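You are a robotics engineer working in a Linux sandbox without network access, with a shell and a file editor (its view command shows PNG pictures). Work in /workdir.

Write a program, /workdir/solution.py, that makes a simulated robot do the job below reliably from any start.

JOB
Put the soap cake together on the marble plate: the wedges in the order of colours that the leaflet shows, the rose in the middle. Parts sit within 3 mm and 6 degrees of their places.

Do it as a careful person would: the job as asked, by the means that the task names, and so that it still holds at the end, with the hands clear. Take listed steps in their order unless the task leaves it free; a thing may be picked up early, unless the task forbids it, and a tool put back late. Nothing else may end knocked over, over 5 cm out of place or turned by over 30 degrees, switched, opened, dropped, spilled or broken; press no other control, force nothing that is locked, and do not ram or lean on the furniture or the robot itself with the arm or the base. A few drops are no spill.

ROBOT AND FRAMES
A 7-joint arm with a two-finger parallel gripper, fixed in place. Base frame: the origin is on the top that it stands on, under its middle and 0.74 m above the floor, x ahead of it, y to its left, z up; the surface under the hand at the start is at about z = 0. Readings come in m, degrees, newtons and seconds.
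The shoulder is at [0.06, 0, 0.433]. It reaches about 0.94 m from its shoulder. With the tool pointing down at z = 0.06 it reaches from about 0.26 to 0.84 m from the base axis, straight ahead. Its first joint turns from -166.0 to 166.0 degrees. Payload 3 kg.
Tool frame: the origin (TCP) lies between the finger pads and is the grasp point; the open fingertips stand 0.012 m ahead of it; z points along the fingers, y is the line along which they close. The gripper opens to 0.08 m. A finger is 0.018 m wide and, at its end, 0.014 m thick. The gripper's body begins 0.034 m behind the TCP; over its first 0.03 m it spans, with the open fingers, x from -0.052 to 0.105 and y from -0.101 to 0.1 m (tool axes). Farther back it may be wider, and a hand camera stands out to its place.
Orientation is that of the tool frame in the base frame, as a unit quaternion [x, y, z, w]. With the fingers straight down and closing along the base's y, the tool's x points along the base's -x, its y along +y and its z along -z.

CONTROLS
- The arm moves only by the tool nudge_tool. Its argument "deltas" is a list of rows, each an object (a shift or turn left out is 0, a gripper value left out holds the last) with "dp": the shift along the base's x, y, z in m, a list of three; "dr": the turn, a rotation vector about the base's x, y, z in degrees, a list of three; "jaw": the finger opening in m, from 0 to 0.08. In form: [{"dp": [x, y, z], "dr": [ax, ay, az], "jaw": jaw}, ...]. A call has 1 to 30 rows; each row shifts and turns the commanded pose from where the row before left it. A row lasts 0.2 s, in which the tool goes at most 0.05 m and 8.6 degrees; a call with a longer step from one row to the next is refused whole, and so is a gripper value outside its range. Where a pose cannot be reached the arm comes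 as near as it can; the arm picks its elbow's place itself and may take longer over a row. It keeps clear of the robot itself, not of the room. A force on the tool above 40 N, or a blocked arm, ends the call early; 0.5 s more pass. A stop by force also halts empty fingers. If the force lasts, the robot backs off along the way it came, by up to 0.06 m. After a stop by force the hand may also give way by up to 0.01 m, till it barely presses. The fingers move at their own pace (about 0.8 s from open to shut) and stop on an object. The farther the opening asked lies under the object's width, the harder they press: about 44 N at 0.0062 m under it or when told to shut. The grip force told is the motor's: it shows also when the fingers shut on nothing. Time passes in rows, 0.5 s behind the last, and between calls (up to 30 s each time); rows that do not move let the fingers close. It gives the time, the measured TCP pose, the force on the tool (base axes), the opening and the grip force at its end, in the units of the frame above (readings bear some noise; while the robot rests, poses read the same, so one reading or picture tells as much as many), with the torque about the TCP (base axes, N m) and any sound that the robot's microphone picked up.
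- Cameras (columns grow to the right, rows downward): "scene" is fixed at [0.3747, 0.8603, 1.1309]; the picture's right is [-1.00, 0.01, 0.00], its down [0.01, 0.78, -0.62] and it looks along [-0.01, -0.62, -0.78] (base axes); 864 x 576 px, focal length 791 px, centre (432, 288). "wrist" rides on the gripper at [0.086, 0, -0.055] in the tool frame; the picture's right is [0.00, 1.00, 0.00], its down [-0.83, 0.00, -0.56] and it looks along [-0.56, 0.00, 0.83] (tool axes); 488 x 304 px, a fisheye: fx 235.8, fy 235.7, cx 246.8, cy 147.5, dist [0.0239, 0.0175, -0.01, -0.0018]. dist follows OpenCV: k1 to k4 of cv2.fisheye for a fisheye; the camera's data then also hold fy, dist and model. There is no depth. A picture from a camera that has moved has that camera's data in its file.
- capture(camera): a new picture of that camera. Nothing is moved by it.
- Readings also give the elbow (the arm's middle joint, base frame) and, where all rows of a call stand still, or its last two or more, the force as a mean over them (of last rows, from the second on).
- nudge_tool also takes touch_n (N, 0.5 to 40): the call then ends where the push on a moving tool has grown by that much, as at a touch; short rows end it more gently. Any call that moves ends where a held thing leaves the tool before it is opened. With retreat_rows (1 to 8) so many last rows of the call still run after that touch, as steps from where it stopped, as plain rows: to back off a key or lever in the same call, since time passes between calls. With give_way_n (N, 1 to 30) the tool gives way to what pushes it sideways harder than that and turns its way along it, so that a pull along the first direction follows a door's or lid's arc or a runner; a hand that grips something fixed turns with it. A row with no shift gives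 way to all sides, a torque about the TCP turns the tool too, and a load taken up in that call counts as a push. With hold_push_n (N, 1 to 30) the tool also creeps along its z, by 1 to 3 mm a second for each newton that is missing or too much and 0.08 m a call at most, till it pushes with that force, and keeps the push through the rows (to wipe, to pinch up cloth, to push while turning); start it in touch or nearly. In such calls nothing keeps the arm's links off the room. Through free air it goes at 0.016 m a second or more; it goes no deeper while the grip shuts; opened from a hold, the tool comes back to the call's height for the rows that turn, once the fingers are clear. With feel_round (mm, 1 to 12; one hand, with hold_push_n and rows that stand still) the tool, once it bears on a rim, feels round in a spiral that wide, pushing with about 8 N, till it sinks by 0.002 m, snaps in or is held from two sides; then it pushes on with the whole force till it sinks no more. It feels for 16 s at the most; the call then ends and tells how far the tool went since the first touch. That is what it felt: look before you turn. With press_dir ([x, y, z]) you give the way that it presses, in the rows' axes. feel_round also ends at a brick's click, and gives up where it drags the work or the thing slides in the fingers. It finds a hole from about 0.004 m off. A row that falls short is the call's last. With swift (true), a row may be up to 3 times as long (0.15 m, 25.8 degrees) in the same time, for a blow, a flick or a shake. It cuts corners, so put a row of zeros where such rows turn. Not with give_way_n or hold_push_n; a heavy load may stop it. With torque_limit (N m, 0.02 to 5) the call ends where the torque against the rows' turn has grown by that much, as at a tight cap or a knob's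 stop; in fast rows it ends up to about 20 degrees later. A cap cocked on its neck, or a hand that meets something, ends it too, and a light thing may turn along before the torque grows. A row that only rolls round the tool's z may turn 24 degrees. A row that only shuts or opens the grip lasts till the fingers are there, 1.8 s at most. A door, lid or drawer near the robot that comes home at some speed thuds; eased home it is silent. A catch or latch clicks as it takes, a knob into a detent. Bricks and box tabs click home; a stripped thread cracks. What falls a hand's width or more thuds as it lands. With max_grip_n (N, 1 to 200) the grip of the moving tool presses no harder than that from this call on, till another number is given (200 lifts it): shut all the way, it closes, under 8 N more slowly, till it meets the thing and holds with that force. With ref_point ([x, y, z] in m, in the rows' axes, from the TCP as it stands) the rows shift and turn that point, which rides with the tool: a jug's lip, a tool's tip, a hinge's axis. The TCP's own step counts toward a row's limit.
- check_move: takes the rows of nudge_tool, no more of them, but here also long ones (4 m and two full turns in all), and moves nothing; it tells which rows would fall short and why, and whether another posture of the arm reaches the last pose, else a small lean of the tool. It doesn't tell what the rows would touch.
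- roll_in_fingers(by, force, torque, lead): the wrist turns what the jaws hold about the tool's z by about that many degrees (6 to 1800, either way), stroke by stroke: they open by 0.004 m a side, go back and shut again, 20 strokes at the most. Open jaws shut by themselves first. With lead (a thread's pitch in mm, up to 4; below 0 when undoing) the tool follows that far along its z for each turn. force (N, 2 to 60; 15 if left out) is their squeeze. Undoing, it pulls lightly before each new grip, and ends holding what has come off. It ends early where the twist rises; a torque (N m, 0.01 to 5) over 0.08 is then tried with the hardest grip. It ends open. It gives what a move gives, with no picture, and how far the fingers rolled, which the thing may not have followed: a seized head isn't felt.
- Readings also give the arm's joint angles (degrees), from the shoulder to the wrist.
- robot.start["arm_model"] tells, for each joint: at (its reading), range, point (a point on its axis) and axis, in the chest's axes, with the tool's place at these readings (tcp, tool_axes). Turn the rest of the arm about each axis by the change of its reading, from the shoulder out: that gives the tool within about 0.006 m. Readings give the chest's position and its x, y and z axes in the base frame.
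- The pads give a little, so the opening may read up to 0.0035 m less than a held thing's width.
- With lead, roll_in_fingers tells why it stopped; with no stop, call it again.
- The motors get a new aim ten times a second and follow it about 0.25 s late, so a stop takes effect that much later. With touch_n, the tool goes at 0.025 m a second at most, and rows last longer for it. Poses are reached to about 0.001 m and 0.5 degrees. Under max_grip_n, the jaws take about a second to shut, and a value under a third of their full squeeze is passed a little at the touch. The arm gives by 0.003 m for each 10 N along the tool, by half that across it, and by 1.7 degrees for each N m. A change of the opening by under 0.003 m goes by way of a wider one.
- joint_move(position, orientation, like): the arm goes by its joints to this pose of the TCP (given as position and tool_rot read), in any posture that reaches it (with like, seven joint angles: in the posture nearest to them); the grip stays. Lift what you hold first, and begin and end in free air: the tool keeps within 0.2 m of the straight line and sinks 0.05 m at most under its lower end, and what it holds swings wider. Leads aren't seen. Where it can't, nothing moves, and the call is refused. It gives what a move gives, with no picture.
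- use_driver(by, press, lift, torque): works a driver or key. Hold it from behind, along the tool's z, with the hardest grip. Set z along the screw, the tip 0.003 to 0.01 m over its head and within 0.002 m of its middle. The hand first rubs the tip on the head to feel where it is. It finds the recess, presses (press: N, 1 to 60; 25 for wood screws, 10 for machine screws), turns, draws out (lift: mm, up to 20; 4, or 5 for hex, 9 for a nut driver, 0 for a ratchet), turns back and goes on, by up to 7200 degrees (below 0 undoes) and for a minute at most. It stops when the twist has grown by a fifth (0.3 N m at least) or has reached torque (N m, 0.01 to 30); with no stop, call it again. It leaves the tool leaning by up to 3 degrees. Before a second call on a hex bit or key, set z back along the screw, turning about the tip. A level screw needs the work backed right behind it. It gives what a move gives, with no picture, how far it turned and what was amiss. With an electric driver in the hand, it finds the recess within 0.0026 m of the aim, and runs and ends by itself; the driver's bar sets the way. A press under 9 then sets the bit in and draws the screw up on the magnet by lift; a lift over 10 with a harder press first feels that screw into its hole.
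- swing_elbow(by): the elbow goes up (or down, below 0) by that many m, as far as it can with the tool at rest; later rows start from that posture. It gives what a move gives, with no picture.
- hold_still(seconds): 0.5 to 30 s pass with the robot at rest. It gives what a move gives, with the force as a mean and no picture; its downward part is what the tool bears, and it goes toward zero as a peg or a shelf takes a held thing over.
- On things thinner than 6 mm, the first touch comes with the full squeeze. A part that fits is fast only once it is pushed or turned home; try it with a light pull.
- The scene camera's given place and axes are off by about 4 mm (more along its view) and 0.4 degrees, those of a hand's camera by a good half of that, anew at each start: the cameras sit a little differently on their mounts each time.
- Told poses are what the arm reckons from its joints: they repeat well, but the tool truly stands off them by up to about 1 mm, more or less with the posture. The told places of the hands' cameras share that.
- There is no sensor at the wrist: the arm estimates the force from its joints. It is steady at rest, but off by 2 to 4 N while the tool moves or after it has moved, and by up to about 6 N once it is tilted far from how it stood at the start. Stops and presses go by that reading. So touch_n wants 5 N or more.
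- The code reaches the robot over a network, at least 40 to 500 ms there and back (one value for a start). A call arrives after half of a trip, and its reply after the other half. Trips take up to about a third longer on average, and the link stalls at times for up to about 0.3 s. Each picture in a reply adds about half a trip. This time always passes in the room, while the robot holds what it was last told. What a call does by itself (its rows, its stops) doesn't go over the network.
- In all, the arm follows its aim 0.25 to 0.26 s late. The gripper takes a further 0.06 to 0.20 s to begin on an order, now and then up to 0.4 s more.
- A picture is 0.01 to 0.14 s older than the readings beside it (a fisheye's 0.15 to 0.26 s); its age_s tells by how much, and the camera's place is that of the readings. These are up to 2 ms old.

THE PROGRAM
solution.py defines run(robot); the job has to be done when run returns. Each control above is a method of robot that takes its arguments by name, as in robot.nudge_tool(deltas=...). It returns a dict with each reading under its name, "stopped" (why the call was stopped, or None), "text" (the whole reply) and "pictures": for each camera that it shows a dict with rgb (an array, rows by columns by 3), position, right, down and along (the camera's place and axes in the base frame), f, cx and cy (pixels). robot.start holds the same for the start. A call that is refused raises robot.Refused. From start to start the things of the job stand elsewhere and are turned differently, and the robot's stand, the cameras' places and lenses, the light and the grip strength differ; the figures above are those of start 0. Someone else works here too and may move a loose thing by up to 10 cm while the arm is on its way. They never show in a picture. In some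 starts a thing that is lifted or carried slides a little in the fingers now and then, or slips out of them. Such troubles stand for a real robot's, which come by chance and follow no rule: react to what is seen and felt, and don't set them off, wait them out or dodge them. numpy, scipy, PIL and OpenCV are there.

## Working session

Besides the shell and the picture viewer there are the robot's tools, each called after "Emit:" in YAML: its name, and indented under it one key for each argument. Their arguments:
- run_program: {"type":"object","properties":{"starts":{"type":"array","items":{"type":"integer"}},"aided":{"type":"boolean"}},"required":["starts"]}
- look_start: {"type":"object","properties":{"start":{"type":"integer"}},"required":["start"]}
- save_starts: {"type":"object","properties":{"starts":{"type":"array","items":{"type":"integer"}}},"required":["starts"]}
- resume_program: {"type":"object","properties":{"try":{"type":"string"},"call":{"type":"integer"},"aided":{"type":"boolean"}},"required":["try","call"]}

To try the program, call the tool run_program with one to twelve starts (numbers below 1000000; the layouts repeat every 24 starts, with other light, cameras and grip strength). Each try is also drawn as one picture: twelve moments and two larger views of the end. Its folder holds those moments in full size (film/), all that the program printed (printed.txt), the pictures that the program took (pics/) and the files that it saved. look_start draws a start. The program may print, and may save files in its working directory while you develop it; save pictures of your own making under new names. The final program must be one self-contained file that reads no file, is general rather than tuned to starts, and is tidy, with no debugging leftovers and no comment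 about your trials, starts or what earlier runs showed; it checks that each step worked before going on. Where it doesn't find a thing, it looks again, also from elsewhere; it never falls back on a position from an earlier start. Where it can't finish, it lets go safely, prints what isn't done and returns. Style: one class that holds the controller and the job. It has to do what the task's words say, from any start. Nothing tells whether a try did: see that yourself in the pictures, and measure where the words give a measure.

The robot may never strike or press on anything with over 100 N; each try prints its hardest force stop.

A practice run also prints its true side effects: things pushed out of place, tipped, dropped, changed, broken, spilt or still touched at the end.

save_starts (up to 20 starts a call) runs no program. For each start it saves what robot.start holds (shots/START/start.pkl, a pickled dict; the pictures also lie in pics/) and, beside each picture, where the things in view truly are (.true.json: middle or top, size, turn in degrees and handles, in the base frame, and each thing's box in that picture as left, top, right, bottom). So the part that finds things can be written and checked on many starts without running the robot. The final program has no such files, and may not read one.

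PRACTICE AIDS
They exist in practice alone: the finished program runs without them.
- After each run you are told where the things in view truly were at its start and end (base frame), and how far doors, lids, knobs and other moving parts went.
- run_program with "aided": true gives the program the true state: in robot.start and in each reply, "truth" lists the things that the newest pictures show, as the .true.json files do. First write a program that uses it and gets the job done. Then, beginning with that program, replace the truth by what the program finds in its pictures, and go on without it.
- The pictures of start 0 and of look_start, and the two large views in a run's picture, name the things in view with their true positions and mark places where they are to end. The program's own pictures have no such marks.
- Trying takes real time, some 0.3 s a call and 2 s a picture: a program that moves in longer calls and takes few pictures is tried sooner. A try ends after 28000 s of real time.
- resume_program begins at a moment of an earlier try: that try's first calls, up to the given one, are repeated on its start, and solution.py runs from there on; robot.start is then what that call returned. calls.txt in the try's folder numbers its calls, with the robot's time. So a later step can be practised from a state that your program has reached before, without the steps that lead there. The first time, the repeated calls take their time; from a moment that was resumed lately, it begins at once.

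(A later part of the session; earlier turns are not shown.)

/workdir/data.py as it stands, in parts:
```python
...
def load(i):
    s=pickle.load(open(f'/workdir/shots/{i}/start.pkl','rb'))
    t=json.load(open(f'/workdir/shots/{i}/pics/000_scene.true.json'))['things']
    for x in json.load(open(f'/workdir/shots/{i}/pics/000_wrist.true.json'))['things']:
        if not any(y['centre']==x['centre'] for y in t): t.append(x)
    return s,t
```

Emit:
run_program:
  starts: [0,4,6,7,8,9,10,11]
  aided: true

```text
start 0: the program ran to its end; ended at 593 s after 322 calls; force stops 0; side effects: none; picture: runs/017_start0/film.png
truly, at the start (base frame, m): marble plate middle [0.397, 0.016, 0.012], turned -135.0 degrees; pink soap wedge middle [0.181, 0.058, 0.029], turned 64.0 degrees; purple soap wedge middle [0.57, 0.097, 0.029], turned -139.0 degrees; yellow soap wedge middle [0.292, 0.192, 0.029], turned 123.0 degrees; black soap wedge middle [0.676, 0.275, 0.029], turned -78.0 degrees; pink soap wedge middle [0.478, 0.152, 0.029], turned 134.0 degrees; purple soap wedge middle [0.168, -0.177, 0.029], turned 58.0 degrees; yellow soap wedge middle [0.768, 0.063, 0.029], turned -96.0 degrees; black soap wedge middle [0.271, -0.226, 0.029], turned 153.0 degrees; soap rose middle [0.43, 0.297, 0.036], turned 18.0 degrees; soap cake leaflet middle [0.555, -0.139, 0.133], turned -133.0 degrees
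truly, at the end (base frame, m): marble plate middle [0.397, 0.016, 0.012], turned -135.0 degrees; pink soap wedge middle [0.434, -0.021, 0.045], turned -45.0 degrees; purple soap wedge middle [0.449, 0.016, 0.045], turned 0.0 degrees; yellow soap wedge middle [0.434, 0.054, 0.045], turned 45.0 degrees; black soap wedge middle [0.396, -0.036, 0.045], turned -90.0 degrees; pink soap wedge middle [0.359, 0.053, 0.045], turned 136.0 degrees; purple soap wedge middle [0.345, 0.016, 0.045], turned -180.0 degrees; yellow soap wedge middle [0.36, -0.021, 0.045], turned -135.0 degrees; black soap wedge middle [0.396, 0.069, 0.045], turned 91.0 degrees; soap rose middle [0.397, 0.017, 0.052], turned 4.0 degrees; soap cake leaflet middle [0.555, -0.139, 0.133], turned -133.0 degrees

   [212] wrist 0.4s held[4.1, -7.2, 30.9] t0.4 q[0.93 0.95] err[0.9, 0.1, 1.4] -0.2d T0
REL [214] yellow (0.2798,-0.4398,0.0010 h-90.2 t0.1) F=[0.3, -0.4, 1.9] clock 401.4
PICK [221] yellow (0.2793,-0.4403,0.0001 h-90.4 t0.1) err[0.4, -0.3, 0.1] -0.4d T0 tilt 0 seat=True open 0.060 q=[-47, 28, -14, 136, 21, 18, 101]
   gap 0.0479 in hand[0.1, 0.0, 31.9]
   [234] wrist 1.0s held[-0.3, 0.1, 31.5] t0.3 q[0.79 0.9 ] err[0.2, -0.2, -0.1] 0.3d T0
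   in 0 off [-0.2  0.   0.4]
REL [237] yellow (0.3600,-0.0207,0.0159 h-134.8 t0.4) F=[0.6, -1.5, 1.4] clock 446.8
   seat yellow 0 [0.93 0.68] err[0.6, 0.2, -0.3] 0.3d T0
PICK [244] black (0.2718,-0.2266,-0.0002 h153.3 t0.1) err[0.8, -0.5, -0.2] 0.3d T0 tilt 0 seat=True open 0.060 q=[-54, 12, 1, 168, -24, 0, -93]
   gap 0.0479 in hand[0.8, 0.0, 41.6]
   [256] wrist 1.4s held[-0.6, -0.0, 42.1] t0.4 q[0.72 0.9 ] err[1.5, -0.2, -1.0] 0.0d T0
   in 5 off [ 0.3  0.4 -0.1]
REL [261] black (0.3970,0.0694,0.0159 h90.5 t0.2) F=[1.9, -0.3, 0.6] clock 488.4
   seat black 5 [0.85 0.69] err[1.2, -0.0, 0.0] -0.7d T0
PICK [269] black (0.6766,0.2758,-0.0004 h-77.6 t0.0) err[0.5, 0.8, -0.4] 0.4d T0 tilt 0 seat=True open 0.060 q=[28, 47, -4, 95, 4, 38, 11]
   gap 0.0479 in hand[-0.3, -0.0, 32.3]
   [281] wrist 1.1s held[-0.7, -0.1, 32.0] t1.0 q[0.78 0.84] err[0.8, -0.2, -0.2] 0.4d T0
   in 1 off [ 0.4 -0.1 -0.4]
REL [286] black (0.3976,-0.0360,0.0161 h-89.8 t0.2) F=[0.6, 0.0, 1.9] clock 530.2
   seat black 1 [0.82 0.77] err[1.4, 0.1, 0.4] 0.3d T0
PICK [293] rose (0.4295,0.2973,0.0004 h0.0 t0.0) err[-0.5, 0.3, 0.4] -18.0d T0 tilt 0 seat=True open 0.053 q=[32, 20, 6, 142, -6, 19, 43]
   gap 0.0391 in hand[0.0, -0.0, 64.3]
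   [304] wrist 0.7s held[-0.4, 0.1, 65.7] t0.2 q[0.86 0.93] err[-0.6, 0.4, -1.1] -18.7d T0
   in 8 off [ 0.2  0.1 -0.7]
REL [309] rose (0.3973,0.0171,0.0154 h-14.7 t0.3) F=[0.9, -0.8, 1.5] clock 570.7
   seat rose 8 [0.88 0.45] err[0.4, -0.6, 0.0] -138.7d T0
   seat yellow 0 [0.94 0.84] err[0.8, 0.2, 0.1] 0.3d T0
   seat purple 7 [0.83 0.78] err[0.4, -0.0, 0.1] 0.3d T0
   seat purple 3 [0.95 0.97] err[0.4, 0.4, 0.1] 0.3d T0
   seat pink 2 [0.94 0.82] err[0.3, 0.6, 0.1] 0.3d T0
   seat yellow 4 [0.89 0.76] err[-0.0, -0.9, 0.1] 0.3d T0
   seat pink 6 [0.93 0.78] err[1.5, -0.2, 0.1] -0.7d T0
   seat rose 8 [0.86 0.59] err[0.4, -0.8, 0.1] -138.7d T0
   seat black 5 [0.87 0.74] err[1.2, -0.8, 0.0] -0.7d T0
   seat black 1 [0.84 0.75] err[1.6, 0.2, 0.1] 0.3d T0
The cake is put together.
END [] cpu 89 mount [ 86.5  -1.3 -53.1]

start 4: the program ran to its end; ended at 481 s after 244 calls; force stops 0; side effects: none; picture: runs/017_start4/film.png
truly, at the start (base frame, m): marble plate middle [0.247, 0.45, 0.012], turned -88.0 degrees; pink soap wedge middle [0.255, 0.064, 0.029], turned -85.0 degrees; purple soap wedge middle [0.094, 0.707, 0.029], turned 162.0 degrees; yellow soap wedge middle [0.254, 0.156, 0.029], turned -137.0 degrees; black soap wedge middle [0.196, 0.605, 0.029], turned 71.0 degrees; pink soap wedge middle [0.2, 0.759, 0.029], turned -135.0 degrees; purple soap wedge middle [0.287, 0.249, 0.029], turned 26.0 degrees; yellow soap wedge middle [0.092, 0.578, 0.029], turned -161.0 degrees; black soap wedge middle [0.179, 0.284, 0.029], turned -53.0 degrees; soap rose middle [0.365, 0.72, 0.036], turned -111.0 degrees; soap cake leaflet middle [0.527, 0.45, 0.133], turned -90.0 degrees
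truly, at the end (base frame, m): marble plate middle [0.247, 0.45, 0.012], turned -88.0 degrees; pink soap wedge middle [0.298, 0.452, 0.045], turned 2.0 degrees; purple soap wedge middle [0.211, 0.412, 0.045], turned -134.0 degrees; yellow soap wedge middle [0.249, 0.398, 0.045], turned -88.0 degrees; black soap wedge middle [0.208, 0.486, 0.045], turned 137.0 degrees; pink soap wedge middle [0.195, 0.448, 0.045], turned -179.0 degrees; purple soap wedge middle [0.282, 0.488, 0.045], turned 47.0 degrees; yellow soap wedge middle [0.246, 0.502, 0.045], turned 92.0 degrees; black soap wedge middle [0.285, 0.415, 0.045], turned -43.0 degrees; soap rose middle [0.247, 0.45, 0.052], turned -119.0 degrees; soap cake leaflet middle [0.527, 0.45, 0.133], turned -90.0 degrees
[ 0.3 -0.1  0.6]
REL [139] yellow (0.2459,0.5020,0.0167 h91.5 t0.3) F=[1.2, 1.2, 1.8] clock 286.9
   seat yellow 4 [0.92 0.54] err[-0.5, 0.1, 0.1] -0.4d T0
PICK [147] yellow (0.2543,0.1553,-0.0001 h-137.1 t0.0) err[0.3, -0.7, -0.1] -0.1d T0 tilt 0 seat=True open 0.060 q=[44, 17, -24, 163, -102, -7, -8]
   gap 0.0478 in hand[-0.1, 0.0, 32.0]
   [159] wrist 1.1s held[-0.1, 0.0, 32.0] t0.3 q[0.92 0.9 ] err[-0.2, -0.6, -0.3] 0.2d T0
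   in 0 off [ 0.2 -0.2  0.1]
REL [162] yellow (0.2486,0.3978,0.0158 h-88.7 t0.2) F=[-0.2, 2.5, 2.7] clock 330.3
   seat yellow 0 [0.93 0.9 ] err[-0.2, 0.0, -0.3] -0.4d T0
PICK [169] black (0.1793,0.2834,-0.0004 h-52.9 t0.0) err[0.3, -0.6, -0.4] 0.1d T0 tilt 0 seat=True open 0.060 q=[68, 13, 0, 169, 0, -2, -150]
   gap 0.0478 in hand[-0.2, 0.0, 32.7]
   [180] wrist 1.0s held[-0.2, 0.0, 32.7] t0.1 q[0.97 0.95] err[-0.2, -0.8, -0.5] -0.6d T0
   in 1 off [-0.1 -0.2 -0.3]
REL [183] black (0.2847,0.4143,0.0156 h-43.2 t0.1) F=[-1.8, 0.7, 1.1] clock 366.0
   seat black 1 [0.85 0.58] err[-0.2, -0.5, -0.1] -0.4d T0
PICK [192] black (0.1681,0.5464,-0.0005 h71.8 t0.0) err[0.1, 0.4, -0.5] -0.2d T0 tilt 0 seat=True open 0.060 q=[84, 33, -4, 124, 6, 23, 92]
   gap 0.0478 in hand[-0.1, 0.0, 32.4]
   [203] wrist 1.2s held[-0.1, 0.0, 32.4] t0.3 q[0.97 0.95] err[0.7, -0.0, -0.3] -0.5d T0
   in 5 off [-0.4  0.5 -0. ]
REL [208] black (0.2086,0.4863,0.0156 h136.6 t0.1) F=[1.2, 1.3, 4.0] clock 415.4
   seat black 5 [0.87 0.61] err[0.5, -0.3, -0.2] -0.4d T0
PICK [216] rose (0.3646,0.7186,0.0005 h0.0 t0.0) err[-0.4, -1.4, 0.5] 111.0d T0 tilt 0 seat=True open 0.053 q=[63, 65, 7, 56, -8, 59, 25]
   gap 0.0395 in hand[-0.7, -0.0, 64.8]
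   [228] wrist 0.7s held[-1.4, -0.1, 66.0] t0.4 q[0.92 0.93] err[-0.2, -0.3, -1.4] 110.7d T0
   in 8 off [ 0.2 -0.2 -0. ]
REL [231] rose (0.2469,0.4494,0.0160 h-8.7 t0.1) F=[-0.1, 1.0, 0.0] clock 457.0
   seat rose 8 [0.86 0.46] err[-0.1, 0.3, -0.0] 30.6d T0
   seat purple 7 [0.89 0.69] err[0.3, 0.0, 0.2] 0.6d T0
   seat yellow 4 [0.97 0.83] err[-0.5, -0.2, 0.2] -0.4d T0
   seat pink 2 [0.96 0.7 ] err[1.0, -0.8, 0.2] -0.4d T0
   seat yellow 0 [0.94 0.91] err[-0.6, -0.2, 0.2] -0.4d T0
   seat rose 8 [0.87 0.77] err[-0.0, -0.2, 0.2] 30.6d T0
   seat pink 6 [0.95 0.81] err[0.0, 0.4, 0.2] 0.6d T0
   seat purple 3 [0.99 0.97] err[0.7, -0.4, 0.2] -0.4d T0
   seat black 1 [0.85 0.71] err[-0.2, -0.9, 0.2] -0.4d T0
   seat black 5 [0.9  0.76] err[1.2, -0.5, 0.2] -0.4d T0
The cake is put together.
END [] cpu 67 mount [ 85.4  -0.  -57.5]

start 6: the program ran to its end; ended at 269 s after 153 calls; force stops 0; side effects: none; picture: runs/017_start6/film.png
truly, at the start (base frame, m): marble plate middle [0.166, 0.321, 0.012], turned 129.0 degrees; pink soap wedge middle [0.411, 0.428, 0.029], turned -121.0 degrees; purple soap wedge middle [0.175, 0.644, 0.029], turned 168.0 degrees; yellow soap wedge middle [0.403, 0.22, 0.029], turned -79.0 degrees; black soap wedge middle [0.234, 0.569, 0.029], turned -96.0 degrees; pink soap wedge middle [0.364, 0.605, 0.029], turned 13.0 degrees; purple soap wedge middle [0.102, 0.523, 0.029], turned -161.0 degrees; yellow soap wedge middle [0.311, 0.691, 0.029], turned -98.0 degrees; black soap wedge middle [0.373, 0.068, 0.029], turned 1.0 degrees; soap rose middle [0.16, 0.749, 0.036], turned -81.0 degrees
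truly, at the end (base frame, m): marble plate middle [0.166, 0.321, 0.012], turned 129.0 degrees; pink soap wedge middle [0.218, 0.315, 0.045], turned -6.0 degrees; purple soap wedge middle [0.071, 0.489, 0.029], turned -150.0 degrees; yellow soap wedge middle [0.403, 0.22, 0.029], turned -79.0 degrees; black soap wedge middle [0.234, 0.569, 0.029], turned -96.0 degrees; pink soap wedge middle [0.114, 0.326, 0.045], turned 174.0 degrees; purple soap wedge middle [0.207, 0.353, 0.045], turned 39.0 degrees; yellow soap wedge middle [0.311, 0.691, 0.029], turned -98.0 degrees; black soap wedge middle [0.373, 0.068, 0.029], turned 1.0 degrees; soap rose middle [0.16, 0.749, 0.036], turned -81.0 degrees
0. ]
REL [58] pink (0.1143,0.3260,0.0163 h173.9 t0.2) F=[-1.4, 0.5, 2.3] clock 118.5
   seat pink 6 [0.88 0.58] err[0.2, 0.1, 0.2] 0.2d T0
PICK [65] purple (0.1011,0.5231,0.0001 h-161.2 t0.1) err[-0.8, 0.2, 0.1] -0.2d T0 tilt 0 seat=True open 0.060 q=[73, 30, 10, 130, -15, 21, -192]
   gap 0.0478 in hand[-0.2, -0.0, 32.4]
   [77] wrist 1.0s held[-1.1, 0.0, 32.1] t0.4 q[0.63 0.74 0.66 0.74 0.7  0.62] err[-1.0, 0.4, -0.1] 0.4d T0
   in 3 off [0.1 0.1 0.4]
REL [80] purple (0.2060,0.3537,0.0166 h39.6 t0.3) F=[-0.5, 3.1, -0.6] clock 161.7
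   seat purple 3 [0.87 0.71] err[-0.6, 0.6, -0.2] 0.2d T0
PICK [88] purple (0.1747,0.6445,0.0000 h167.8 t0.0) err[-0.3, 0.5, 0.0] -0.2d T0 tilt 0 seat=False open 0.060 q=[87, 45, -8, 101, 9, 35, -4]
   gap 0.0478 in hand[-0.1, 0.0, 32.2]
   [99] wrist 0.9s held[-1.1, -0.0, 32.8] t0.3 q[0.77 0.78 0.68 0.75 0.72 0.64] err[-0.1, 1.0, -1.2] -0.2d T0
REL [101] purple (0.1005,0.5203,-0.0004 h179.8 t0.2) F=[-0.1, 2.4, 1.1] clock 201.3
PICK [108] purple (0.1000,0.5195,0.0001 h180.0 t0.0) err[-1.0, 0.5, 0.1] -0.0d T0 tilt 0 seat=True open 0.030 q=[92, 26, -5, 132, 5, 22, -7]
   gap 0.017 in hand[-0.0, -7.8, 58.9]
Looking again: the robot found no way to a posture.
   [126] scene 0.2s held[-0.0, -7.8, 58.9] t0.4 q[0.77 0.78 0.68 0.75 0.72 0.64] err[-0.5, 0.3, -0.1] -0.4d T1
   [127] wrist 1.9s held[-0.0, -7.8, 58.9] t0.4 q[0.63 0.61 0.55 0.58 0.55 0.5 ] err[-0.5, 0.3, -0.1] -0.4d T1
Looking again: the robot found no way to a posture.
   [131] scene 0.2s held[-0.0, -7.8, 58.9] t0.4 q[0.63 0.61 0.55 0.58 0.55 0.5 ] err[-0.5, 0.3, -0.1] -0.4d T1
   [132] wrist 1.7s held[-0.0, -7.8, 58.9] t0.4 q[0.64 0.6  0.54 0.58 0.55 0.5 ] err[-0.5, 0.3, -0.1] -0.4d T1
Looking again: the robot found no way to a posture.
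   [136] scene 0.2s held[-0.0, -7.8, 58.9] t0.4 q[0.64 0.6  0.54 0.58 0.55 0.5 ] err[-0.5, 0.3, -0.1] -0.4d T1
   [137] wrist 1.9s held[-0.0, -7.8, 58.9] t0.4 q[0.65 0.6  0.54 0.59 0.56 0.5 ] err[-0.5, 0.3, -0.1] -0.4d T1
Looking again: the robot found no way to a posture.
   [141] scene 0.2s held[-0.0, -7.8, 58.9] t0.4 q[0.65 0.6  0.54 0.59 0.56 0.5 ] err[-0.5, 0.3, -0.1] -0.4d T1
   [142] wrist 1.9s held[-0.0, -7.8, 58.9] t0.4 q[0.62 0.62 0.54 0.59 0.56 0.49] err[-0.5, 0.3, -0.1] -0.4d T1
Looking again: the robot found no way to a posture.
Not done: these parts are not in their places: purple, yellow, yellow, black, black, rose.
END [('purple', [7]), ('yellow', [0, 4]), ('black', [1, 5]), ('rose', [8])] cpu 47 mount [ 86.5  -0.3 -55.7]

start 7: the program ran to its end; ended at 572 s after 298 calls; force stops 0; side effects: none; picture: runs/017_start7/film.png
truly, at the start (base frame, m): marble plate middle [0.571, 0.072, 0.012], turned 179.0 degrees; pink soap wedge middle [0.357, 0.068, 0.029], turned -42.0 degrees; purple soap wedge middle [0.82, 0.135, 0.029], turned 116.0 degrees; yellow soap wedge middle [0.256, 0.015, 0.029], turned -66.0 degrees; black soap wedge middle [0.825, -0.131, 0.029], turned 140.0 degrees; pink soap wedge middle [0.872, -0.027, 0.029], turned 70.0 degrees; purple soap wedge middle [0.421, 0.162, 0.029], turned -89.0 degrees; yellow soap wedge middle [0.73, 0.106, 0.029], turned -166.0 degrees; black soap wedge middle [0.191, 0.229, 0.029], turned -89.0 degrees; soap rose middle [0.7, 0.241, 0.036], turned 76.0 degrees; soap cake leaflet middle [0.507, -0.174, 0.133], turned -180.0 degrees
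truly, at the end (base frame, m): marble plate middle [0.571, 0.072, 0.012], turned 179.0 degrees; pink soap wedge middle [0.57, 0.02, 0.045], turned -91.0 degrees; purple soap wedge middle [0.534, 0.11, 0.045], turned 134.0 degrees; yellow soap wedge middle [0.624, 0.071, 0.045], turned -1.0 degrees; black soap wedge middle [0.534, 0.036, 0.045], turned -136.0 degrees; pink soap wedge middle [0.572, 0.124, 0.045], turned 89.0 degrees; purple soap wedge middle [0.608, 0.034, 0.045], turned -46.0 degrees; yellow soap wedge middle [0.519, 0.072, 0.045], turned 179.0 degrees; black soap wedge middle [0.609, 0.109, 0.045], turned 44.0 degrees; soap rose middle [0.572, 0.072, 0.052], turned 74.0 degrees; soap cake leaflet middle [0.507, -0.174, 0.133], turned -180.0 degrees
4s held[0.5, 0.2, 32.1] t0.3 q[0.91 0.92] err[-0.0, 0.2, -0.2] -0.1d T0
   in 4 off [ 0.4 -0.1  0.5]
REL [194] yellow (0.6238,0.0715,0.0162 h-1.0 t0.2) F=[-1.3, -1.2, 2.7] clock 373.5
   seat yellow 4 [0.94 0.66] err[-0.9, 0.7, -0.2] -0.2d T0
PICK [202] black (0.8249,-0.1303,-0.0004 h139.5 t0.1) err[-0.1, 0.7, -0.4] -0.5d T0 tilt 0 seat=True open 0.060 q=[-2, 69, -13, 56, 15, 57, 115]
   gap 0.0477 in hand[-0.7, -0.0, 33.0]
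   [214] wrist 1.1s held[-1.4, -0.0, 32.5] t1.2 q[0.8  0.87] err[0.6, 0.3, -0.2] -0.2d T0
   in 1 off [ 0.7 -0.6 -0.3]
REL [217] black (0.5343,0.0360,0.0158 h-136.1 t0.1) F=[0.3, -3.9, 1.5] clock 416.7
   seat black 1 [0.76 0.83] err[-0.5, 0.6, 0.4] -0.2d T0
PICK [225] black (0.1906,0.2289,-0.0006 h-89.1 t0.0) err[-0.4, -0.1, -0.6] -0.1d T0 tilt 20 seat=False open 0.062 q=[54, 11, 5, 163, -11, 26, -180]
   gap 0.05 in hand[14.9, -7.2, 30.8]
   [239] wrist 1.4s held[13.8, -7.3, 31.2] t18.9 q[0.81 0.9 ] err[0.9, 0.6, -0.7] 0.2d T0
REL [241] black (0.4293,0.3402,-0.0003 h29.9 t0.3) F=[-0.8, -0.3, 1.5] clock 466.6
PICK [248] black (0.4275,0.3396,-0.0006 h29.7 t0.1) err[-0.6, 0.7, -0.6] -0.3d T0 tilt 0 seat=True open 0.060 q=[50, 28, -6, 135, 8, 18, 97]
   gap 0.0477 in hand[-0.9, 0.0, 32.9]
   [259] wrist 1.0s held[-1.8, 0.0, 32.9] t0.6 q[0.77 0.93] err[0.8, -0.2, -1.1] -0.4d T0
   in 5 off [ 0.6 -0.4 -0.1]
REL [262] black (0.6092,0.1086,0.0155 h43.7 t0.4) F=[1.8, -3.4, 1.5] clock 505.2
   seat black 5 [0.81 0.74] err[-0.3, -0.2, -0.3] -0.2d T0
PICK [269] rose (0.6987,0.2426,0.0004 h0.0 t0.0) err[-1.3, 1.6, 0.4] -76.0d T0 tilt 0 seat=True open 0.053 q=[20, 44, 0, 95, 0, 41, 66]
   gap 0.0396 in hand[-0.6, 0.0, 65.0]
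   [280] wrist 0.7s held[-1.3, 0.2, 67.0] t0.2 q[0.8  0.96] err[-0.2, 1.2, -1.3] -76.0d T0
   in 8 off [-0.6  1.  -0.4]
REL [285] rose (0.5709,0.0742,0.0154 h-1.5 t0.3) F=[-0.2, -0.6, -1.0] clock 547.3
   seat rose 8 [0.85 0.58] err[-0.7, 0.9, -0.1] 104.8d T0
   seat pink 6 [0.92 0.75] err[0.1, 0.5, 0.2] -0.2d T0
   seat purple 7 [0.93 0.75] err[1.0, 0.1, 0.2] -0.2d T0
   seat yellow 0 [0.83 0.76] err[-0.0, 1.7, 0.2] -0.2d T0
   seat rose 8 [0.82 0.72] err[-1.0, 0.5, 0.2] 104.8d T0
   seat pink 2 [0.97 0.84] err[-0.2, 0.5, 0.2] -0.2d T0
   seat black 1 [0.73 0.72] err[-0.6, 0.6, 0.2] -0.2d T0
   seat black 5 [0.68 0.83] err[-0.5, -0.5, 0.2] -0.2d T0
   seat purple 3 [0.9  0.92] err[-1.1, 1.0, 0.2] -0.2d T0
   seat yellow 4 [0.94 0.94] err[-1.1, 0.4, 0.2] -0.2d T0
The cake is put together.
END [] cpu 82 mount [ 88.8   1.7 -57.9]

start 8: the program ran to its end; ended at 544 s after 282 calls; force stops 0; side effects: none; picture: runs/017_start8/film.png
truly, at the start (base frame, m): marble plate middle [0.561, 0.103, 0.012], turned -135.0 degrees; pink soap wedge middle [0.49, -0.038, 0.029], turned 108.0 degrees; purple soap wedge middle [0.632, 0.324, 0.029], turned -47.0 degrees; yellow soap wedge middle [0.37, -0.083, 0.029], turned -83.0 degrees; black soap wedge middle [0.863, 0.165, 0.029], turned 3.0 degrees; pink soap wedge middle [0.726, 0.407, 0.029], turned 108.0 degrees; purple soap wedge middle [0.322, 0.125, 0.029], turned -2.0 degrees; yellow soap wedge middle [0.753, 0.258, 0.029], turned -176.0 degrees; black soap wedge middle [0.24, -0.154, 0.029], turned -46.0 degrees; soap rose middle [0.416, 0.173, 0.036], turned -94.0 degrees; soap cake leaflet middle [0.709, -0.114, 0.133], turned -135.0 degrees
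truly, at the end (base frame, m): marble plate middle [0.561, 0.103, 0.012], turned -135.0 degrees; pink soap wedge middle [0.524, 0.14, 0.045], turned 135.0 degrees; purple soap wedge middle [0.613, 0.104, 0.045], turned 0.0 degrees; yellow soap wedge middle [0.524, 0.066, 0.045], turned -135.0 degrees; black soap wedge middle [0.561, 0.155, 0.045], turned 90.0 degrees; pink soap wedge middle [0.599, 0.066, 0.045], turned -45.0 degrees; purple soap wedge middle [0.508, 0.103, 0.045], turned -179.0 degrees; yellow soap wedge middle [0.598, 0.139, 0.045], turned 45.0 degrees; black soap wedge middle [0.561, 0.051, 0.045], turned -90.0 degrees; soap rose middle [0.561, 0.104, 0.052], turned -89.0 degrees; soap cake leaflet middle [0.709, -0.114, 0.133], turned -135.0 degrees
en 0.062 q=[26, 62, -17, 76, -12, 19, -130]
   gap 0.0498 in hand[-25.9, 7.2, 36.5]
   [176] wrist 1.5s held[-25.9, 7.2, 36.5] t30.0 q[0.89 0.86] err[-0.2, 0.1, -1.1] 0.2d T0
REL [178] black (0.4292,0.3394,-0.0008 h29.9 t0.3) F=[0.0, -0.1, 1.0] clock 352.0
PICK [187] black (0.4291,0.3383,-0.0002 h29.6 t0.1) err[-0.9, -0.6, -0.2] 0.6d T0 tilt 0 seat=True open 0.060 q=[36, 28, 5, 134, -8, 18, -72]
   gap 0.048 in hand[0.4, -0.0, 32.6]
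   [198] wrist 2.0s held[-0.1, -0.0, 32.2] t1.3 q[0.77 0.91] err[0.1, 0.7, -0.2] 0.5d T1
   in 5 off [ 0.6 -0.   0. ]
REL [201] black (0.5604,0.1554,0.0165 h90.5 t0.1) F=[-0.1, 0.0, -0.2] clock 395.7
   seat black 5 [0.85 0.63] err[-0.9, 0.5, 0.3] 0.4d T0
PICK [209] black (0.2399,-0.1570,-0.0007 h-46.0 t0.0) err[-0.2, -2.9, -0.7] -0.0d T0 tilt 0 seat=False open 0.062 q=[-45, 16, -15, 164, -105, -4, -113]
   gap 0.05 in hand[-3.0, -7.2, 32.3]
   [222] wrist 0.7s held[-3.0, -7.2, 32.3] t0.3 q[0.85 0.85] err[-0.2, 0.6, -0.2] -0.0d T1
REL [224] black (0.3696,-0.3799,-0.0006 h-60.0 t0.0) F=[-0.9, 0.8, 2.2] clock 438.8
PICK [231] black (0.3695,-0.3797,-0.0004 h-59.7 t0.0) err[-0.5, 0.3, -0.4] 0.3d T0 tilt 0 seat=True open 0.060 q=[-57, 27, 5, 137, -8, 16, -75]
   gap 0.048 in hand[0.1, -0.0, 32.6]
   [245] wrist 1.4s held[-0.2, -0.0, 31.7] t1.0 q[0.68 0.89] err[-0.3, 0.5, 0.4] -0.4d T0
   in 1 off [ 0.4 -0.2 -0. ]
REL [248] black (0.5609,0.0520,0.0164 h-89.7 t0.3) F=[0.7, -0.4, 1.4] clock 482.6
   seat black 1 [0.88 0.6 ] err[-0.5, 0.9, 0.5] 0.4d T0
PICK [255] rose (0.4145,0.1737,0.0004 h0.0 t0.0) err[-1.5, 0.7, 0.4] 94.0d T0 tilt 0 seat=True open 0.053 q=[34, 12, -6, 156, 6, 12, 22]
   gap 0.0395 in hand[0.4, 0.0, 64.8]
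   [266] wrist 0.8s held[0.4, -0.0, 64.8] t0.0 q[0.91 0.9 ] err[-1.7, 0.2, 0.3] 94.2d T0
   in 8 off [-0.7  0.5 -0.2]
REL [269] rose (0.5592,0.1044,0.0159 h5.4 t0.1) F=[1.2, -2.2, 1.2] clock 521.3
   seat rose 8 [0.86 0.57] err[-1.0, -0.0, 0.1] -45.6d T0
   seat yellow 4 [0.91 0.84] err[-1.4, 2.4, 0.0] 0.4d T0
   seat pink 2 [0.95 0.83] err[-1.9, 1.9, 0.0] 0.4d T0
   seat yellow 0 [0.93 0.94] err[-0.4, 1.4, 0.0] 0.4d T0
   seat purple 3 [1.   0.79] err[-0.9, 0.7, 0.0] 0.4d T0
   seat purple 7 [0.83 0.94] err[0.1, 1.1, 0.0] -0.6d T0
   seat rose 8 [0.84 0.48] err[-0.9, 0.4, 0.0] -45.6d T0
   seat pink 6 [0.93 0.78] err[-0.9, 0.9, 0.0] 0.4d T0
   seat black 1 [0.86 0.66] err[-0.6, 1.4, 0.0] 0.4d T0
   seat black 5 [0.89 0.73] err[-1.2, 1.4, 0.0] 0.4d T0
The cake is put together.
END [] cpu 78 mount [ 85.2  -0.2 -56.1]

start 9: the program ran to its end; ended at 628 s after 332 calls; force stops 0; side effects: none; picture: runs/017_start9/film.png
truly, at the start (base frame, m): marble plate middle [0.351, 0.529, 0.012], turned 55.0 degrees; pink soap wedge middle [0.504, 0.643, 0.029], turned 155.0 degrees; purple soap wedge middle [0.423, 0.232, 0.029], turned 97.0 degrees; yellow soap wedge middle [0.624, 0.649, 0.029], turned -62.0 degrees; black soap wedge middle [0.276, 0.28, 0.029], turned 129.0 degrees; pink soap wedge middle [0.051, 0.511, 0.029], turned 6.0 degrees; purple soap wedge middle [0.496, 0.421, 0.029], turned 113.0 degrees; yellow soap wedge middle [0.153, 0.442, 0.029], turned 151.0 degrees; black soap wedge middle [0.62, 0.424, 0.029], turned 15.0 degrees; soap rose middle [0.083, 0.319, 0.036], turned -177.0 degrees; soap cake leaflet middle [0.214, 0.74, 0.133], turned 43.0 degrees
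truly, at the end (base frame, m): marble plate middle [0.351, 0.529, 0.012], turned 55.0 degrees; pink soap wedge middle [0.308, 0.56, 0.045], turned 145.0 degrees; purple soap wedge middle [0.402, 0.538, 0.045], turned 10.0 degrees; yellow soap wedge middle [0.38, 0.572, 0.045], turned 55.0 degrees; black soap wedge middle [0.361, 0.478, 0.045], turned -80.0 degrees; pink soap wedge middle [0.393, 0.499, 0.045], turned -35.0 degrees; purple soap wedge middle [0.299, 0.52, 0.045], turned -170.0 degrees; yellow soap wedge middle [0.321, 0.486, 0.045], turned -124.0 degrees; black soap wedge middle [0.341, 0.58, 0.045], turned 100.0 degrees; soap rose middle [0.35, 0.529, 0.052], turned -176.0 degrees; soap cake leaflet middle [0.214, 0.74, 0.133], turned 43.0 degrees
tool; the commanded pose is now the measured one F=[-0.8, 0.6, -0.4]
Looking again: the part slipped out of the fingers.
   [233] scene 1.6s +yellow(0.4320,0.3393,0.0000 h-59.7 t0.0)
PICK [234] yellow (0.4302,0.3399,0.0001 h-60.3 t0.1) err[0.3, -0.1, 0.1] -0.3d T0 tilt 0 seat=True open 0.060 q=[39, 28, 3, 135, -5, 18, -163]
   gap 0.0478 in hand[-0.0, 0.0, 32.1]
   [247] wrist 2.0s held[-0.3, 0.1, 31.7] t0.2 q[0.8  0.89] err[0.4, 0.5, 0.5] 0.3d T0
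   in 0 off [-0.1  0.   0. ]
REL [250] yellow (0.3803,0.5721,0.0159 h54.9 t0.1) F=[-0.9, -0.6, 0.8] clock 493.7
   seat yellow 0 [0.87 0.63] err[0.7, 0.1, -0.1] 0.0d T0
PICK [257] black (0.6198,0.4236,-0.0005 h15.3 t0.0) err[-0.2, -0.4, -0.5] 0.3d T0 tilt 0 seat=True open 0.060 q=[47, 53, -13, 86, 15, 43, 103]
   gap 0.0478 in hand[0.4, 0.0, 32.2]
   [268] wrist 1.0s held[-0.6, -0.0, 32.1] t1.6 q[0.84 0.91] err[-0.3, 0.3, 0.1] -0.4d T0
   in 1 off [ 0.5 -0.2 -0.1]
REL [272] black (0.3423,0.5805,0.0159 h100.0 t0.3) F=[-0.3, -1.4, 1.4] clock 529.8
   seat black 1 [0.84 0.67] err[0.6, 0.6, -0.3] 0.0d T0
PICK [280] black (0.2762,0.2805,-0.0004 h128.7 t0.1) err[0.2, 0.5, -0.4] -0.3d T0 tilt 0 seat=True open 0.060 q=[46, 16, 3, 161, -17, 3, 27]
   gap 0.0478 in hand[-1.6, 0.0, 32.4]
   [292] wrist 1.2s held[-1.6, -0.0, 32.0] t1.1 q[0.86 0.93] err[0.4, -0.4, -0.8] 0.1d T0
   in 5 off [-0.   0.3  0.6]
REL [295] black (0.3604,0.4784,0.0161 h-80.0 t0.3) F=[-1.6, 0.7, 1.9] clock 569.8
   seat black 5 [0.84 0.79] err[-0.8, -0.1, -0.5] 0.0d T0
PICK [303] rose (0.0842,0.3200,0.0008 h0.0 t0.0) err[1.2, 0.9, 0.8] 177.0d T0 tilt 0 seat=True open 0.053 q=[79, 5, 5, 169, -4, 6, -122]
   gap 0.0398 in hand[0.1, 0.0, 65.3]
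   [315] wrist 0.8s held[-0.1, -0.1, 66.9] t0.1 q[0.8  0.92] err[0.6, 1.0, -0.2] 174.1d T0
   in 8 off [-0.3 -0.2  0.2]
REL [320] rose (0.3508,0.5294,0.0164 h-4.9 t0.3) F=[1.1, -0.8, 0.3] clock 610.8
   seat rose 8 [0.74 0.72] err[1.1, 0.8, 0.1] -129.0d T0
   seat pink 2 [0.93 0.79] err[0.4, -0.7, 0.1] 0.0d T0
   seat rose 8 [0.79 0.79] err[1.0, 0.5, 0.1] -129.0d T0
   seat pink 6 [0.93 0.78] err[0.6, 0.7, 0.1] 0.0d T0
   seat black 1 [0.8  0.78] err[1.0, 0.7, 0.1] 0.0d T0
   seat purple 3 [0.89 0.72] err[0.8, 0.5, 0.1] 0.0d T0
   seat black 5 [0.83 0.78] err[-1.0, 0.3, 0.1] 0.0d T0
   seat purple 7 [0.86 0.86] err[0.2, 0.5, 0.1] 0.0d T0
   seat yellow 4 [0.86 0.65] err[0.2, 0.9, 0.1] -1.0d T0
   seat yellow 0 [0.94 0.97] err[0.8, 0.1, 0.1] 0.0d T0
The cake is put together.
END [] cpu 133 mount [ 83.6   0.6 -55. ]

start 10: the program ran to its end; ended at 490 s after 278 calls; force stops 0; side effects: none; picture: runs/017_start10/film.png
truly, at the start (base frame, m): marble plate middle [0.506, -0.04, 0.012], turned 34.0 degrees; pink soap wedge middle [0.719, -0.239, 0.029], turned -113.0 degrees; purple soap wedge middle [0.34, 0.253, 0.029], turned 107.0 degrees; yellow soap wedge middle [0.522, -0.301, 0.029], turned 1.0 degrees; black soap wedge middle [0.33, 0.025, 0.029], turned -164.0 degrees; pink soap wedge middle [0.217, 0.087, 0.029], turned -142.0 degrees; purple soap wedge middle [0.616, -0.338, 0.029], turned 75.0 degrees; yellow soap wedge middle [0.314, 0.158, 0.029], turned 160.0 degrees; black soap wedge middle [0.793, -0.319, 0.029], turned -163.0 degrees; soap rose middle [0.355, -0.183, 0.036], turned -178.0 degrees; soap cake leaflet middle [0.739, 0.052, 0.133], turned -47.0 degrees
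truly, at the end (base frame, m): marble plate middle [0.506, -0.04, 0.012], turned 34.0 degrees; pink soap wedge middle [0.462, -0.07, 0.045], turned -146.0 degrees; purple soap wedge middle [0.515, 0.011, 0.045], turned 80.0 degrees; yellow soap wedge middle [0.535, -0.084, 0.045], turned -56.0 degrees; black soap wedge middle [0.454, -0.032, 0.045], turned 169.0 degrees; pink soap wedge middle [0.548, -0.011, 0.045], turned 34.0 degrees; purple soap wedge middle [0.497, -0.092, 0.045], turned -101.0 degrees; yellow soap wedge middle [0.475, 0.003, 0.045], turned 124.0 degrees; black soap wedge middle [0.557, -0.05, 0.045], turned -10.0 degrees; soap rose middle [0.505, -0.041, 0.052], turned -174.0 degrees; soap cake leaflet middle [0.739, 0.052, 0.133], turned -47.0 degrees
0.91] err[-0.4, 0.2, -0.3] 0.5d T0
   in 4 off [-0.3  0.6  0.3]
REL [174] yellow (0.4755,0.0026,0.0161 h124.6 t0.3) F=[-0.3, -1.0, -0.1] clock 311.1
   seat yellow 4 [0.94 0.67] err[0.9, -1.1, -0.2] 0.5d T0
PICK [182] black (0.3292,0.0242,-0.0006 h-164.1 t0.0) err[-0.8, -0.8, -0.6] -0.1d T0 tilt 0 seat=True open 0.060 q=[-43, 17, 27, 164, -87, 7, -36]
   gap 0.048 in hand[-0.8, 0.0, 31.4]
   [194] wrist 1.0s held[-0.8, 0.0, 31.4] t0.2 q[0.94 0.94] err[-0.4, 0.6, -0.5] -0.3d T0
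   in 5 off [ 0.4  0.1 -0.2]
REL [197] black (0.4543,-0.0312,0.0156 h169.3 t0.2) F=[-1.4, 2.0, -0.2] clock 349.7
   seat black 5 [0.86 0.62] err[-0.3, 0.4, -0.1] 0.5d T0
PICK [205] black (0.7923,-0.3196,-0.0003 h-163.3 t0.0) err[-0.7, -0.6, -0.3] -0.3d T0 tilt 20 seat=False open 0.060 q=[-10, 64, -16, 69, -3, 37, -120]
   gap 0.048 in hand[-10.9, 0.0, 32.5]
   [218] wrist 0.1s held[-11.2, 0.1, 32.4] t20.0 q[0.56 0.63 0.54 0.31 0.31 0.45] err[-0.5, 0.3, -0.9] -0.1d T0
REL [220] black (0.4898,-0.2602,-0.0002 h-150.1 t0.2) F=[-0.5, -0.6, 1.6] clock 389.0
PICK [227] black (0.4895,-0.2599,-0.0005 h-150.1 t0.0) err[-1.5, 0.1, -0.5] -0.1d T0 tilt 0 seat=True open 0.060 q=[-30, 28, -1, 135, 0, 18, -150]
   gap 0.0477 in hand[-0.3, 0.0, 33.1]
   [239] wrist 0.8s held[-0.5, 0.2, 32.1] t1.5 q[0.75 0.95] err[0.1, -0.6, 0.3] -0.4d T0
   in 1 off [ 0.6 -0.2  1. ]
REL [243] black (0.5571,-0.0511,0.0162 h-10.3 t0.2) F=[-0.1, -0.5, 0.7] clock 430.2
   seat black 1 [0.89 0.65] err[-0.6, -0.8, -0.7] -0.5d T0
PICK [250] rose (0.3547,-0.1820,0.0002 h-0.0 t0.0) err[-0.3, 1.0, 0.2] 178.0d T0 tilt 0 seat=True open 0.053 q=[-30, 8, -2, 164, 1, 8, 72]
   gap 0.0387 in hand[-0.2, 0.0, 65.5]
   [261] wrist 0.5s held[-0.2, 0.0, 65.5] t0.2 q[0.91 0.89] err[-0.2, -0.1, -0.6] 178.6d T0
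   in 8 off [-0.1  0.1 -0. ]
REL [264] rose (0.5054,-0.0412,0.0161 h4.1 t0.5) F=[-0.6, 0.1, -0.7] clock 465.1
   seat rose 8 [0.84 0.47] err[0.2, 0.2, 0.0] 118.5d T0
   seat yellow 0 [0.9 0.9] err[-0.5, 0.0, 0.2] 0.5d T0
   seat yellow 4 [0.95 0.84] err[0.6, -1.3, 0.2] 0.5d T0
   seat pink 6 [0.88 0.75] err[0.2, -0.6, 0.2] 0.5d T0
   seat pink 2 [0.94 0.93] err[-0.1, -0.7, 0.2] 0.5d T0
   seat rose 8 [0.88 0.43] err[0.1, -0.1, 0.2] 118.5d T0
   seat purple 7 [0.88 0.74] err[-1.4, -0.3, 0.2] 0.5d T0
   seat purple 3 [0.95 0.72] err[-0.4, -1.0, 0.2] -0.5d T0
   seat black 5 [0.8  0.82] err[-0.0, 0.3, 0.2] 0.5d T0
   seat black 1 [0.87 0.93] err[-0.8, -0.6, 0.2] -0.5d T0
The cake is put together.
END [] cpu 59 mount [ 85.   -1.6 -54.5]

start 11: the program ran to its end; ended at 524 s after 266 calls; force stops 0; side effects: none; picture: runs/017_start11/film.png
truly, at the start (base frame, m): marble plate middle [0.336, 0.407, 0.012], turned -28.0 degrees; pink soap wedge middle [0.412, 0.183, 0.029], turned -139.0 degrees; purple soap wedge middle [0.244, 0.693, 0.029], turned -146.0 degrees; yellow soap wedge middle [0.159, 0.323, 0.029], turned 79.0 degrees; black soap wedge middle [0.275, 0.613, 0.029], turned 84.0 degrees; pink soap wedge middle [0.253, 0.821, 0.029], turned -93.0 degrees; purple soap wedge middle [0.255, 0.216, 0.029], turned 46.0 degrees; yellow soap wedge middle [0.154, 0.481, 0.029], turned 146.0 degrees; black soap wedge middle [0.378, 0.072, 0.029], turned 62.0 degrees; soap rose middle [0.42, 0.619, 0.036], turned -176.0 degrees
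truly, at the end (base frame, m): marble plate middle [0.336, 0.407, 0.012], turned -28.0 degrees; pink soap wedge middle [0.286, 0.393, 0.045], turned -164.0 degrees; purple soap wedge middle [0.311, 0.362, 0.045], turned -119.0 degrees; yellow soap wedge middle [0.32, 0.457, 0.045], turned 106.0 degrees; black soap wedge middle [0.29, 0.432, 0.045], turned 151.0 degrees; pink soap wedge middle [0.386, 0.422, 0.045], turned 16.0 degrees; purple soap wedge middle [0.36, 0.453, 0.045], turned 62.0 degrees; yellow soap wedge middle [0.351, 0.357, 0.045], turned -73.0 degrees; black soap wedge middle [0.381, 0.382, 0.045], turned -29.0 degrees; soap rose middle [0.336, 0.408, 0.052], turned -170.0 degrees; soap cake leaflet middle [0.581, 0.457, 0.133], turned -91.0 degrees
d T0
   in 4 off [ 0.1 -0.3  0.3]
REL [162] yellow (0.3215,0.4565,0.0162 h106.6 t0.3) F=[2.2, 2.1, 1.1] clock 319.1
   seat yellow 4 [0.96 0.66] err[1.4, -0.2, -0.2] 0.5d T0
PICK [169] yellow (0.1547,0.4806,0.0000 h145.8 t0.1) err[0.7, -0.4, 0.0] -0.2d T0 tilt 0 seat=True open 0.060 q=[69, 27, 8, 137, -12, 17, 32]
   gap 0.0479 in hand[-1.0, 0.0, 32.2]
   [181] wrist 1.5s held[-1.3, -0.0, 32.2] t0.1 q[0.84 0.9 ] err[-0.4, -0.2, -0.1] -0.8d T0
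   in 0 off [-0.2 -0.   0.3]
REL [186] yellow (0.3504,0.3564,0.0161 h-73.2 t0.2) F=[1.8, 0.3, 0.2] clock 368.4
   seat yellow 0 [0.93 0.68] err[-0.3, -0.9, -0.2] -0.5d T0
PICK [193] black (0.2749,0.6130,-0.0004 h84.4 t0.1) err[-0.1, 0.1, -0.4] 0.4d T0 tilt 0 seat=True open 0.060 q=[72, 44, -2, 102, 2, 34, -104]
   gap 0.0479 in hand[-0.1, -0.0, 31.8]
   [204] wrist 1.7s held[-0.3, -0.2, 31.2] t1.4 q[0.88 0.93] err[0.5, -1.2, 0.0] -0.3d T0
   in 5 off [-0.2 -0.5  0.3]
REL [208] black (0.2900,0.4312,0.0166 h151.3 t0.1) F=[1.9, 0.4, 1.7] clock 413.0
   seat black 5 [0.89 0.66] err[0.4, -0.7, 0.4] 0.5d T0
PICK [215] black (0.3774,0.0716,-0.0002 h62.4 t0.0) err[-0.6, -0.4, -0.2] 0.4d T0 tilt 0 seat=True open 0.060 q=[14, 14, -1, 166, 2, 0, -141]
   gap 0.0479 in hand[-0.0, -0.0, 31.9]
   [227] wrist 1.0s held[-0.4, -0.1, 31.3] t1.0 q[0.9  0.97] err[1.2, -0.0, -0.2] 0.3d T0
   in 1 off [-0.3  0.3  0.5]
REL [230] black (0.3819,0.3819,0.0165 h-28.5 t0.1) F=[1.2, 1.0, 2.4] clock 457.8
   seat black 1 [0.87 0.67] err[0.9, -0.2, 0.3] 0.5d T0
PICK [238] rose (0.4195,0.6176,0.0003 h0.0 t0.0) err[-0.5, -1.4, 0.3] 176.0d T0 tilt 0 seat=True open 0.053 q=[64, 50, -5, 84, 5, 46, -3]
   gap 0.0395 in hand[0.6, 0.0, 64.6]
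   [250] wrist 0.4s held[0.6, 0.0, 64.6] t0.2 q[0.94 0.94] err[0.3, -1.4, 0.1] 176.3d T0
   in 8 off [-0.3 -0.1  0. ]
REL [253] rose (0.3359,0.4063,0.0162 h6.3 t0.2) F=[0.7, -0.7, -1.6] clock 499.7
   seat rose 8 [0.85 0.54] err[0.4, -1.4, 0.1] 96.5d T0
   seat yellow 4 [0.81 0.82] err[1.3, -0.4, 0.1] 0.5d T0
   seat purple 7 [0.75 0.81] err[0.3, -0.9, 0.1] 0.5d T0
   seat yellow 0 [0.93 0.77] err[-0.1, -0.1, 0.0] -0.5d T0
   seat purple 3 [0.98 0.97] err[0.9, -0.5, 0.1] -0.5d T0
   seat rose 8 [0.89 0.41] err[0.1, -1.2, 0.1] 96.5d T0
   seat black 5 [0.79 0.79] err[0.4, -0.4, 0.1] 0.5d T0
   seat black 1 [0.87 0.62] err[0.8, -0.0, 0.0] 0.5d T0
   seat pink 6 [0.91 0.82] err[0.3, -1.0, 0.1] 0.5d T0
   seat pink 2 [0.96 0.81] err[-0.0, -0.5, 0.1] 0.5d T0
The cake is put together.
END [] cpu 63 mount [ 85.9   1.5 -54.7]
```

```bash
cd /workdir && cat > t24.py <<'E'
import pickle,sys,numpy as np
log=pickle.load(open('runs/017_start6/log.pkl','rb'))
for i in range(100,len(log)):
    n,k,r=log[i]
    if isinstance(r,str): print(i,n,np.round(k.get('position'),3),np.round(k.get('like')).astype(int),'REFUSED',r[:200])
    elif n=='joint_move': print(i,n,np.round(k.get('position'),3),np.round(k.get('like')).astype(int),'->',np.round(r['joint angles']).astype(int),r['stopped'])
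    elif n!='capture': print(i,n,r['position'],np.round(r['joint angles']).astype(int),r['finger_gap'],r['stopped'])
print(log[0][2]['arm_model']['range'])
E
python3 t24.py; for s in 0 4 6 7 8 9 10 11; do echo "== $s"; grep -E "Looking again|stopped|Traceback" runs/017_start$s/printed.txt | cut -c1-150; done
```

```text
100 nudge_tool [0.1, 0.5192, 0.1284] [ 90  29  -4 131   5  20  -9] 0.0478 None
101 nudge_tool [0.1005, 0.5195, 0.0324] [ 88  44  -2 124   6  12  -9] 0.0478 None
102 nudge_tool [0.1005, 0.5194, 0.0312] [ 88  45  -2 124   6  12  -9] 0.0598 None
103 nudge_tool [0.1007, 0.5194, 0.1263] [ 90  30  -4 131   6  21  -9] 0.0598 None
106 joint_move [0.092 0.52  0.153] [ 92  25  -5 132   6  23  -7] -> [ 92  25  -5 132   5  22  -7] None
107 nudge_tool [0.0924, 0.5197, 0.1527] [ 92  26  -5 132   5  22  -7] 0.0598 None
109 nudge_tool [0.0925, 0.5196, 0.1525] [ 92  26  -5 132   5  22  -7] 0.0308 None
110 nudge_tool [0.092, 0.5197, 0.1537] [ 93  25  -5 132   6  23  -8] 0.0308 None
111 nudge_tool [0.0926, 0.5195, 0.1005] [ 91  34  -4 130   7  17  -9] 0.0308 None
113 nudge_tool [0.0919, 0.5197, 0.0587] [ 90  40  -3 127   7  13  -8] 0.0308 None
114 nudge_tool [0.0919, 0.5197, 0.0587] [ 90  40  -3 127   7  13  -8] 0.017 None
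115 nudge_tool [0.0919, 0.5197, 0.0587] [ 90  40  -3 127   7  13  -8] 0.017 None
116 nudge_tool [0.0914, 0.5189, 0.1532] [ 93  25  -6 132   6  22  -8] 0.017 None
117 joint_move [0.091 0.519 0.2  ] [ 95  19  -7 134   4  28  -7] -> [ 94  18  -7 134   4  28  -6] None
118 joint_move [0.129 0.433 0.168] [ 57  16  21 146 -17  23  -8] -> [ 57  16  22 146 -18  23  -7] None
119 joint_move [0.134 0.359 0.166] [ 20  14  50 158 -38  19  -9] -> [ 20  14  49 158 -38  18  -9] None
120 joint_move [0.119 0.282 0.17 ] [-17  12  78 170 -60  14 -10] REFUSED it found no way there; nothing moved
121 joint_move [0.131 0.334 0.168] [  8  14  59 162 -45  17  -9] -> [  8  13  58 162 -44  17 -10] None
122 joint_move [0.126 0.309 0.169] [ -5  13  68 166 -53  15 -10] REFUSED it found no way there; nothing moved
123 joint_move [0.13  0.326 0.169] [  4  13  62 163 -47  16 -10] -> [  4  13  62 163 -45  16 -11] None
124 joint_move [0.128 0.317 0.169] [  0  13  65 165 -50  16 -10] -> [  0  13  65 165 -48  16 -11] None
125 joint_move [0.126 0.309 0.169] [ -5  13  68 166 -53  15 -10] REFUSED it found no way there; nothing moved
128 joint_move [0.118 0.282 0.17 ] [-18  13  78 170 -60  14  -9] REFUSED it found no way there; nothing moved
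129 joint_move [0.125 0.306 0.169] [ -6  13  70 167 -52  15 -11] REFUSED it found no way there; nothing moved
130 joint_move [0.127 0.314 0.169] [ -2  13  67 165 -49  15 -11] REFUSED it found no way there; nothing moved
133 joint_move [0.118 0.282 0.17 ] [-18  13  78 170 -60  14  -9] REFUSED it found no way there; nothing moved
134 joint_move [0.125 0.306 0.169] [ -6  13  70 167 -52  15 -11] REFUSED it found no way there; nothing moved
135 joint_move [0.127 0.314 0.169] [ -2  13  67 165 -49  15 -11] REFUSED it found no way there; nothing moved
138 joint_move [0.118 0.282 0.17 ] [-18  13  78 170 -60  14  -9] REFUSED it found no way there; nothing moved
139 joint_move [0.125 0.306 0.169] [ -6  13  70 167 -52  15 -11] REFUSED it found no way there; nothing moved
140 joint_move [0.127 0.314 0.169] [ -2  13  67 165 -49  15 -11] REFUSED it found no way there; nothing moved
143 joint_move [0.118 0.282 0.17 ] [-18  12  78 170 -60  14  -9] REFUSED it found no way there; nothing moved
144 joint_move [0.125 0.306 0.169] [ -6  13  70 167 -52  15 -11] REFUSED it found no way there; nothing moved
145 joint_move [0.127 0.314 0.169] [ -2  13  67 165 -49  15 -11] REFUSED it found no way there; nothing moved
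146 joint_move [0.113 0.375 0.161] [ 31  16  43 156 -31  17 -18] -> [ 31  16  43 156 -31  16 -19] None
147 joint_move [0.092 0.427 0.149] [ 62  19  20 148 -14  18 -25] -> [ 61  19  21 148 -15  18 -25] None
148 joint_move [0.063 0.485 0.154] [ 93  22  -3 139   3  19 -32] -> [ 92  22  -2 139   2  19 -32] None
149 nudge_tool [0.0628, 0.485, 0.1538] [ 92  22  -2 139   2  19 -32] 0.017 None
150 nudge_tool [0.0635, 0.4854, 0.0585] [ 91  38  -1 134   1   8 -31] 0.017 None
151 nudge_tool [0.0635, 0.4855, 0.0586] [ 91  38  -1 134   1   8 -31] 0.029 None
152 nudge_tool [0.0626, 0.485, 0.1306] [ 91  25  -1 139   0  16 -30] 0.029 None
153 nudge_tool [0.0622, 0.4852, 0.2199] [ 90  11   0 141  -1  28 -30] 0.029 None
[[-164.0, 164.0], [-99.0, 99.0], [-164.0, 164.0], [6.0, 174.0], [-164.0, 164.0], [-33.0, 179.0], [-209.0, 119.0]]
== 0
== 4
== 6
Looking again: the robot found no way to a posture.
Looking again: the robot found no way to a posture.
Looking again: the robot found no way to a posture.
Looking again: the robot found no way to a posture.
Looking again: the robot found no way to a posture.
== 7
   [96] stopped: stopped in row 8: the held thing left the tool; the commanded pose is now the measured one F=[-1.1, -1.2, -0.2]
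Looking again: the part slipped out of the fingers.
   [175] stopped: stopped in row 8: the held thing left the tool; the commanded pose is now the measured one F=[-1.2, -1.0, -1.1]
Looking again: the part slipped out of the fingers.
== 8
== 9
   [81] stopped: the held thing left the tool; the commanded pose is now the measured one F=[-0.7, -0.1, -0.4]
Looking again: the part slipped out of the fingers.
Looking again: the purple part is no longer where it was.
   [172] stopped: stopped in row 8: the held thing left the tool; the commanded pose is now the measured one F=[-1.3, -0.5, 0.2]
Looking again: the part slipped out of the fingers.
   [232] stopped: stopped in row 8: the held thing left the tool; the commanded pose is now the measured one F=[-0.8, 0.6, -0.4]
Looking again: the part slipped out of the fingers.
== 10
== 11
Looking again: the pink part is no longer where it was.
   [69] stopped: stopped in row 3: the held thing left the tool; the commanded pose is now the measured one F=[1.0, -0.6, -2.1]
Looking again: the part slipped out of the fingers.
```

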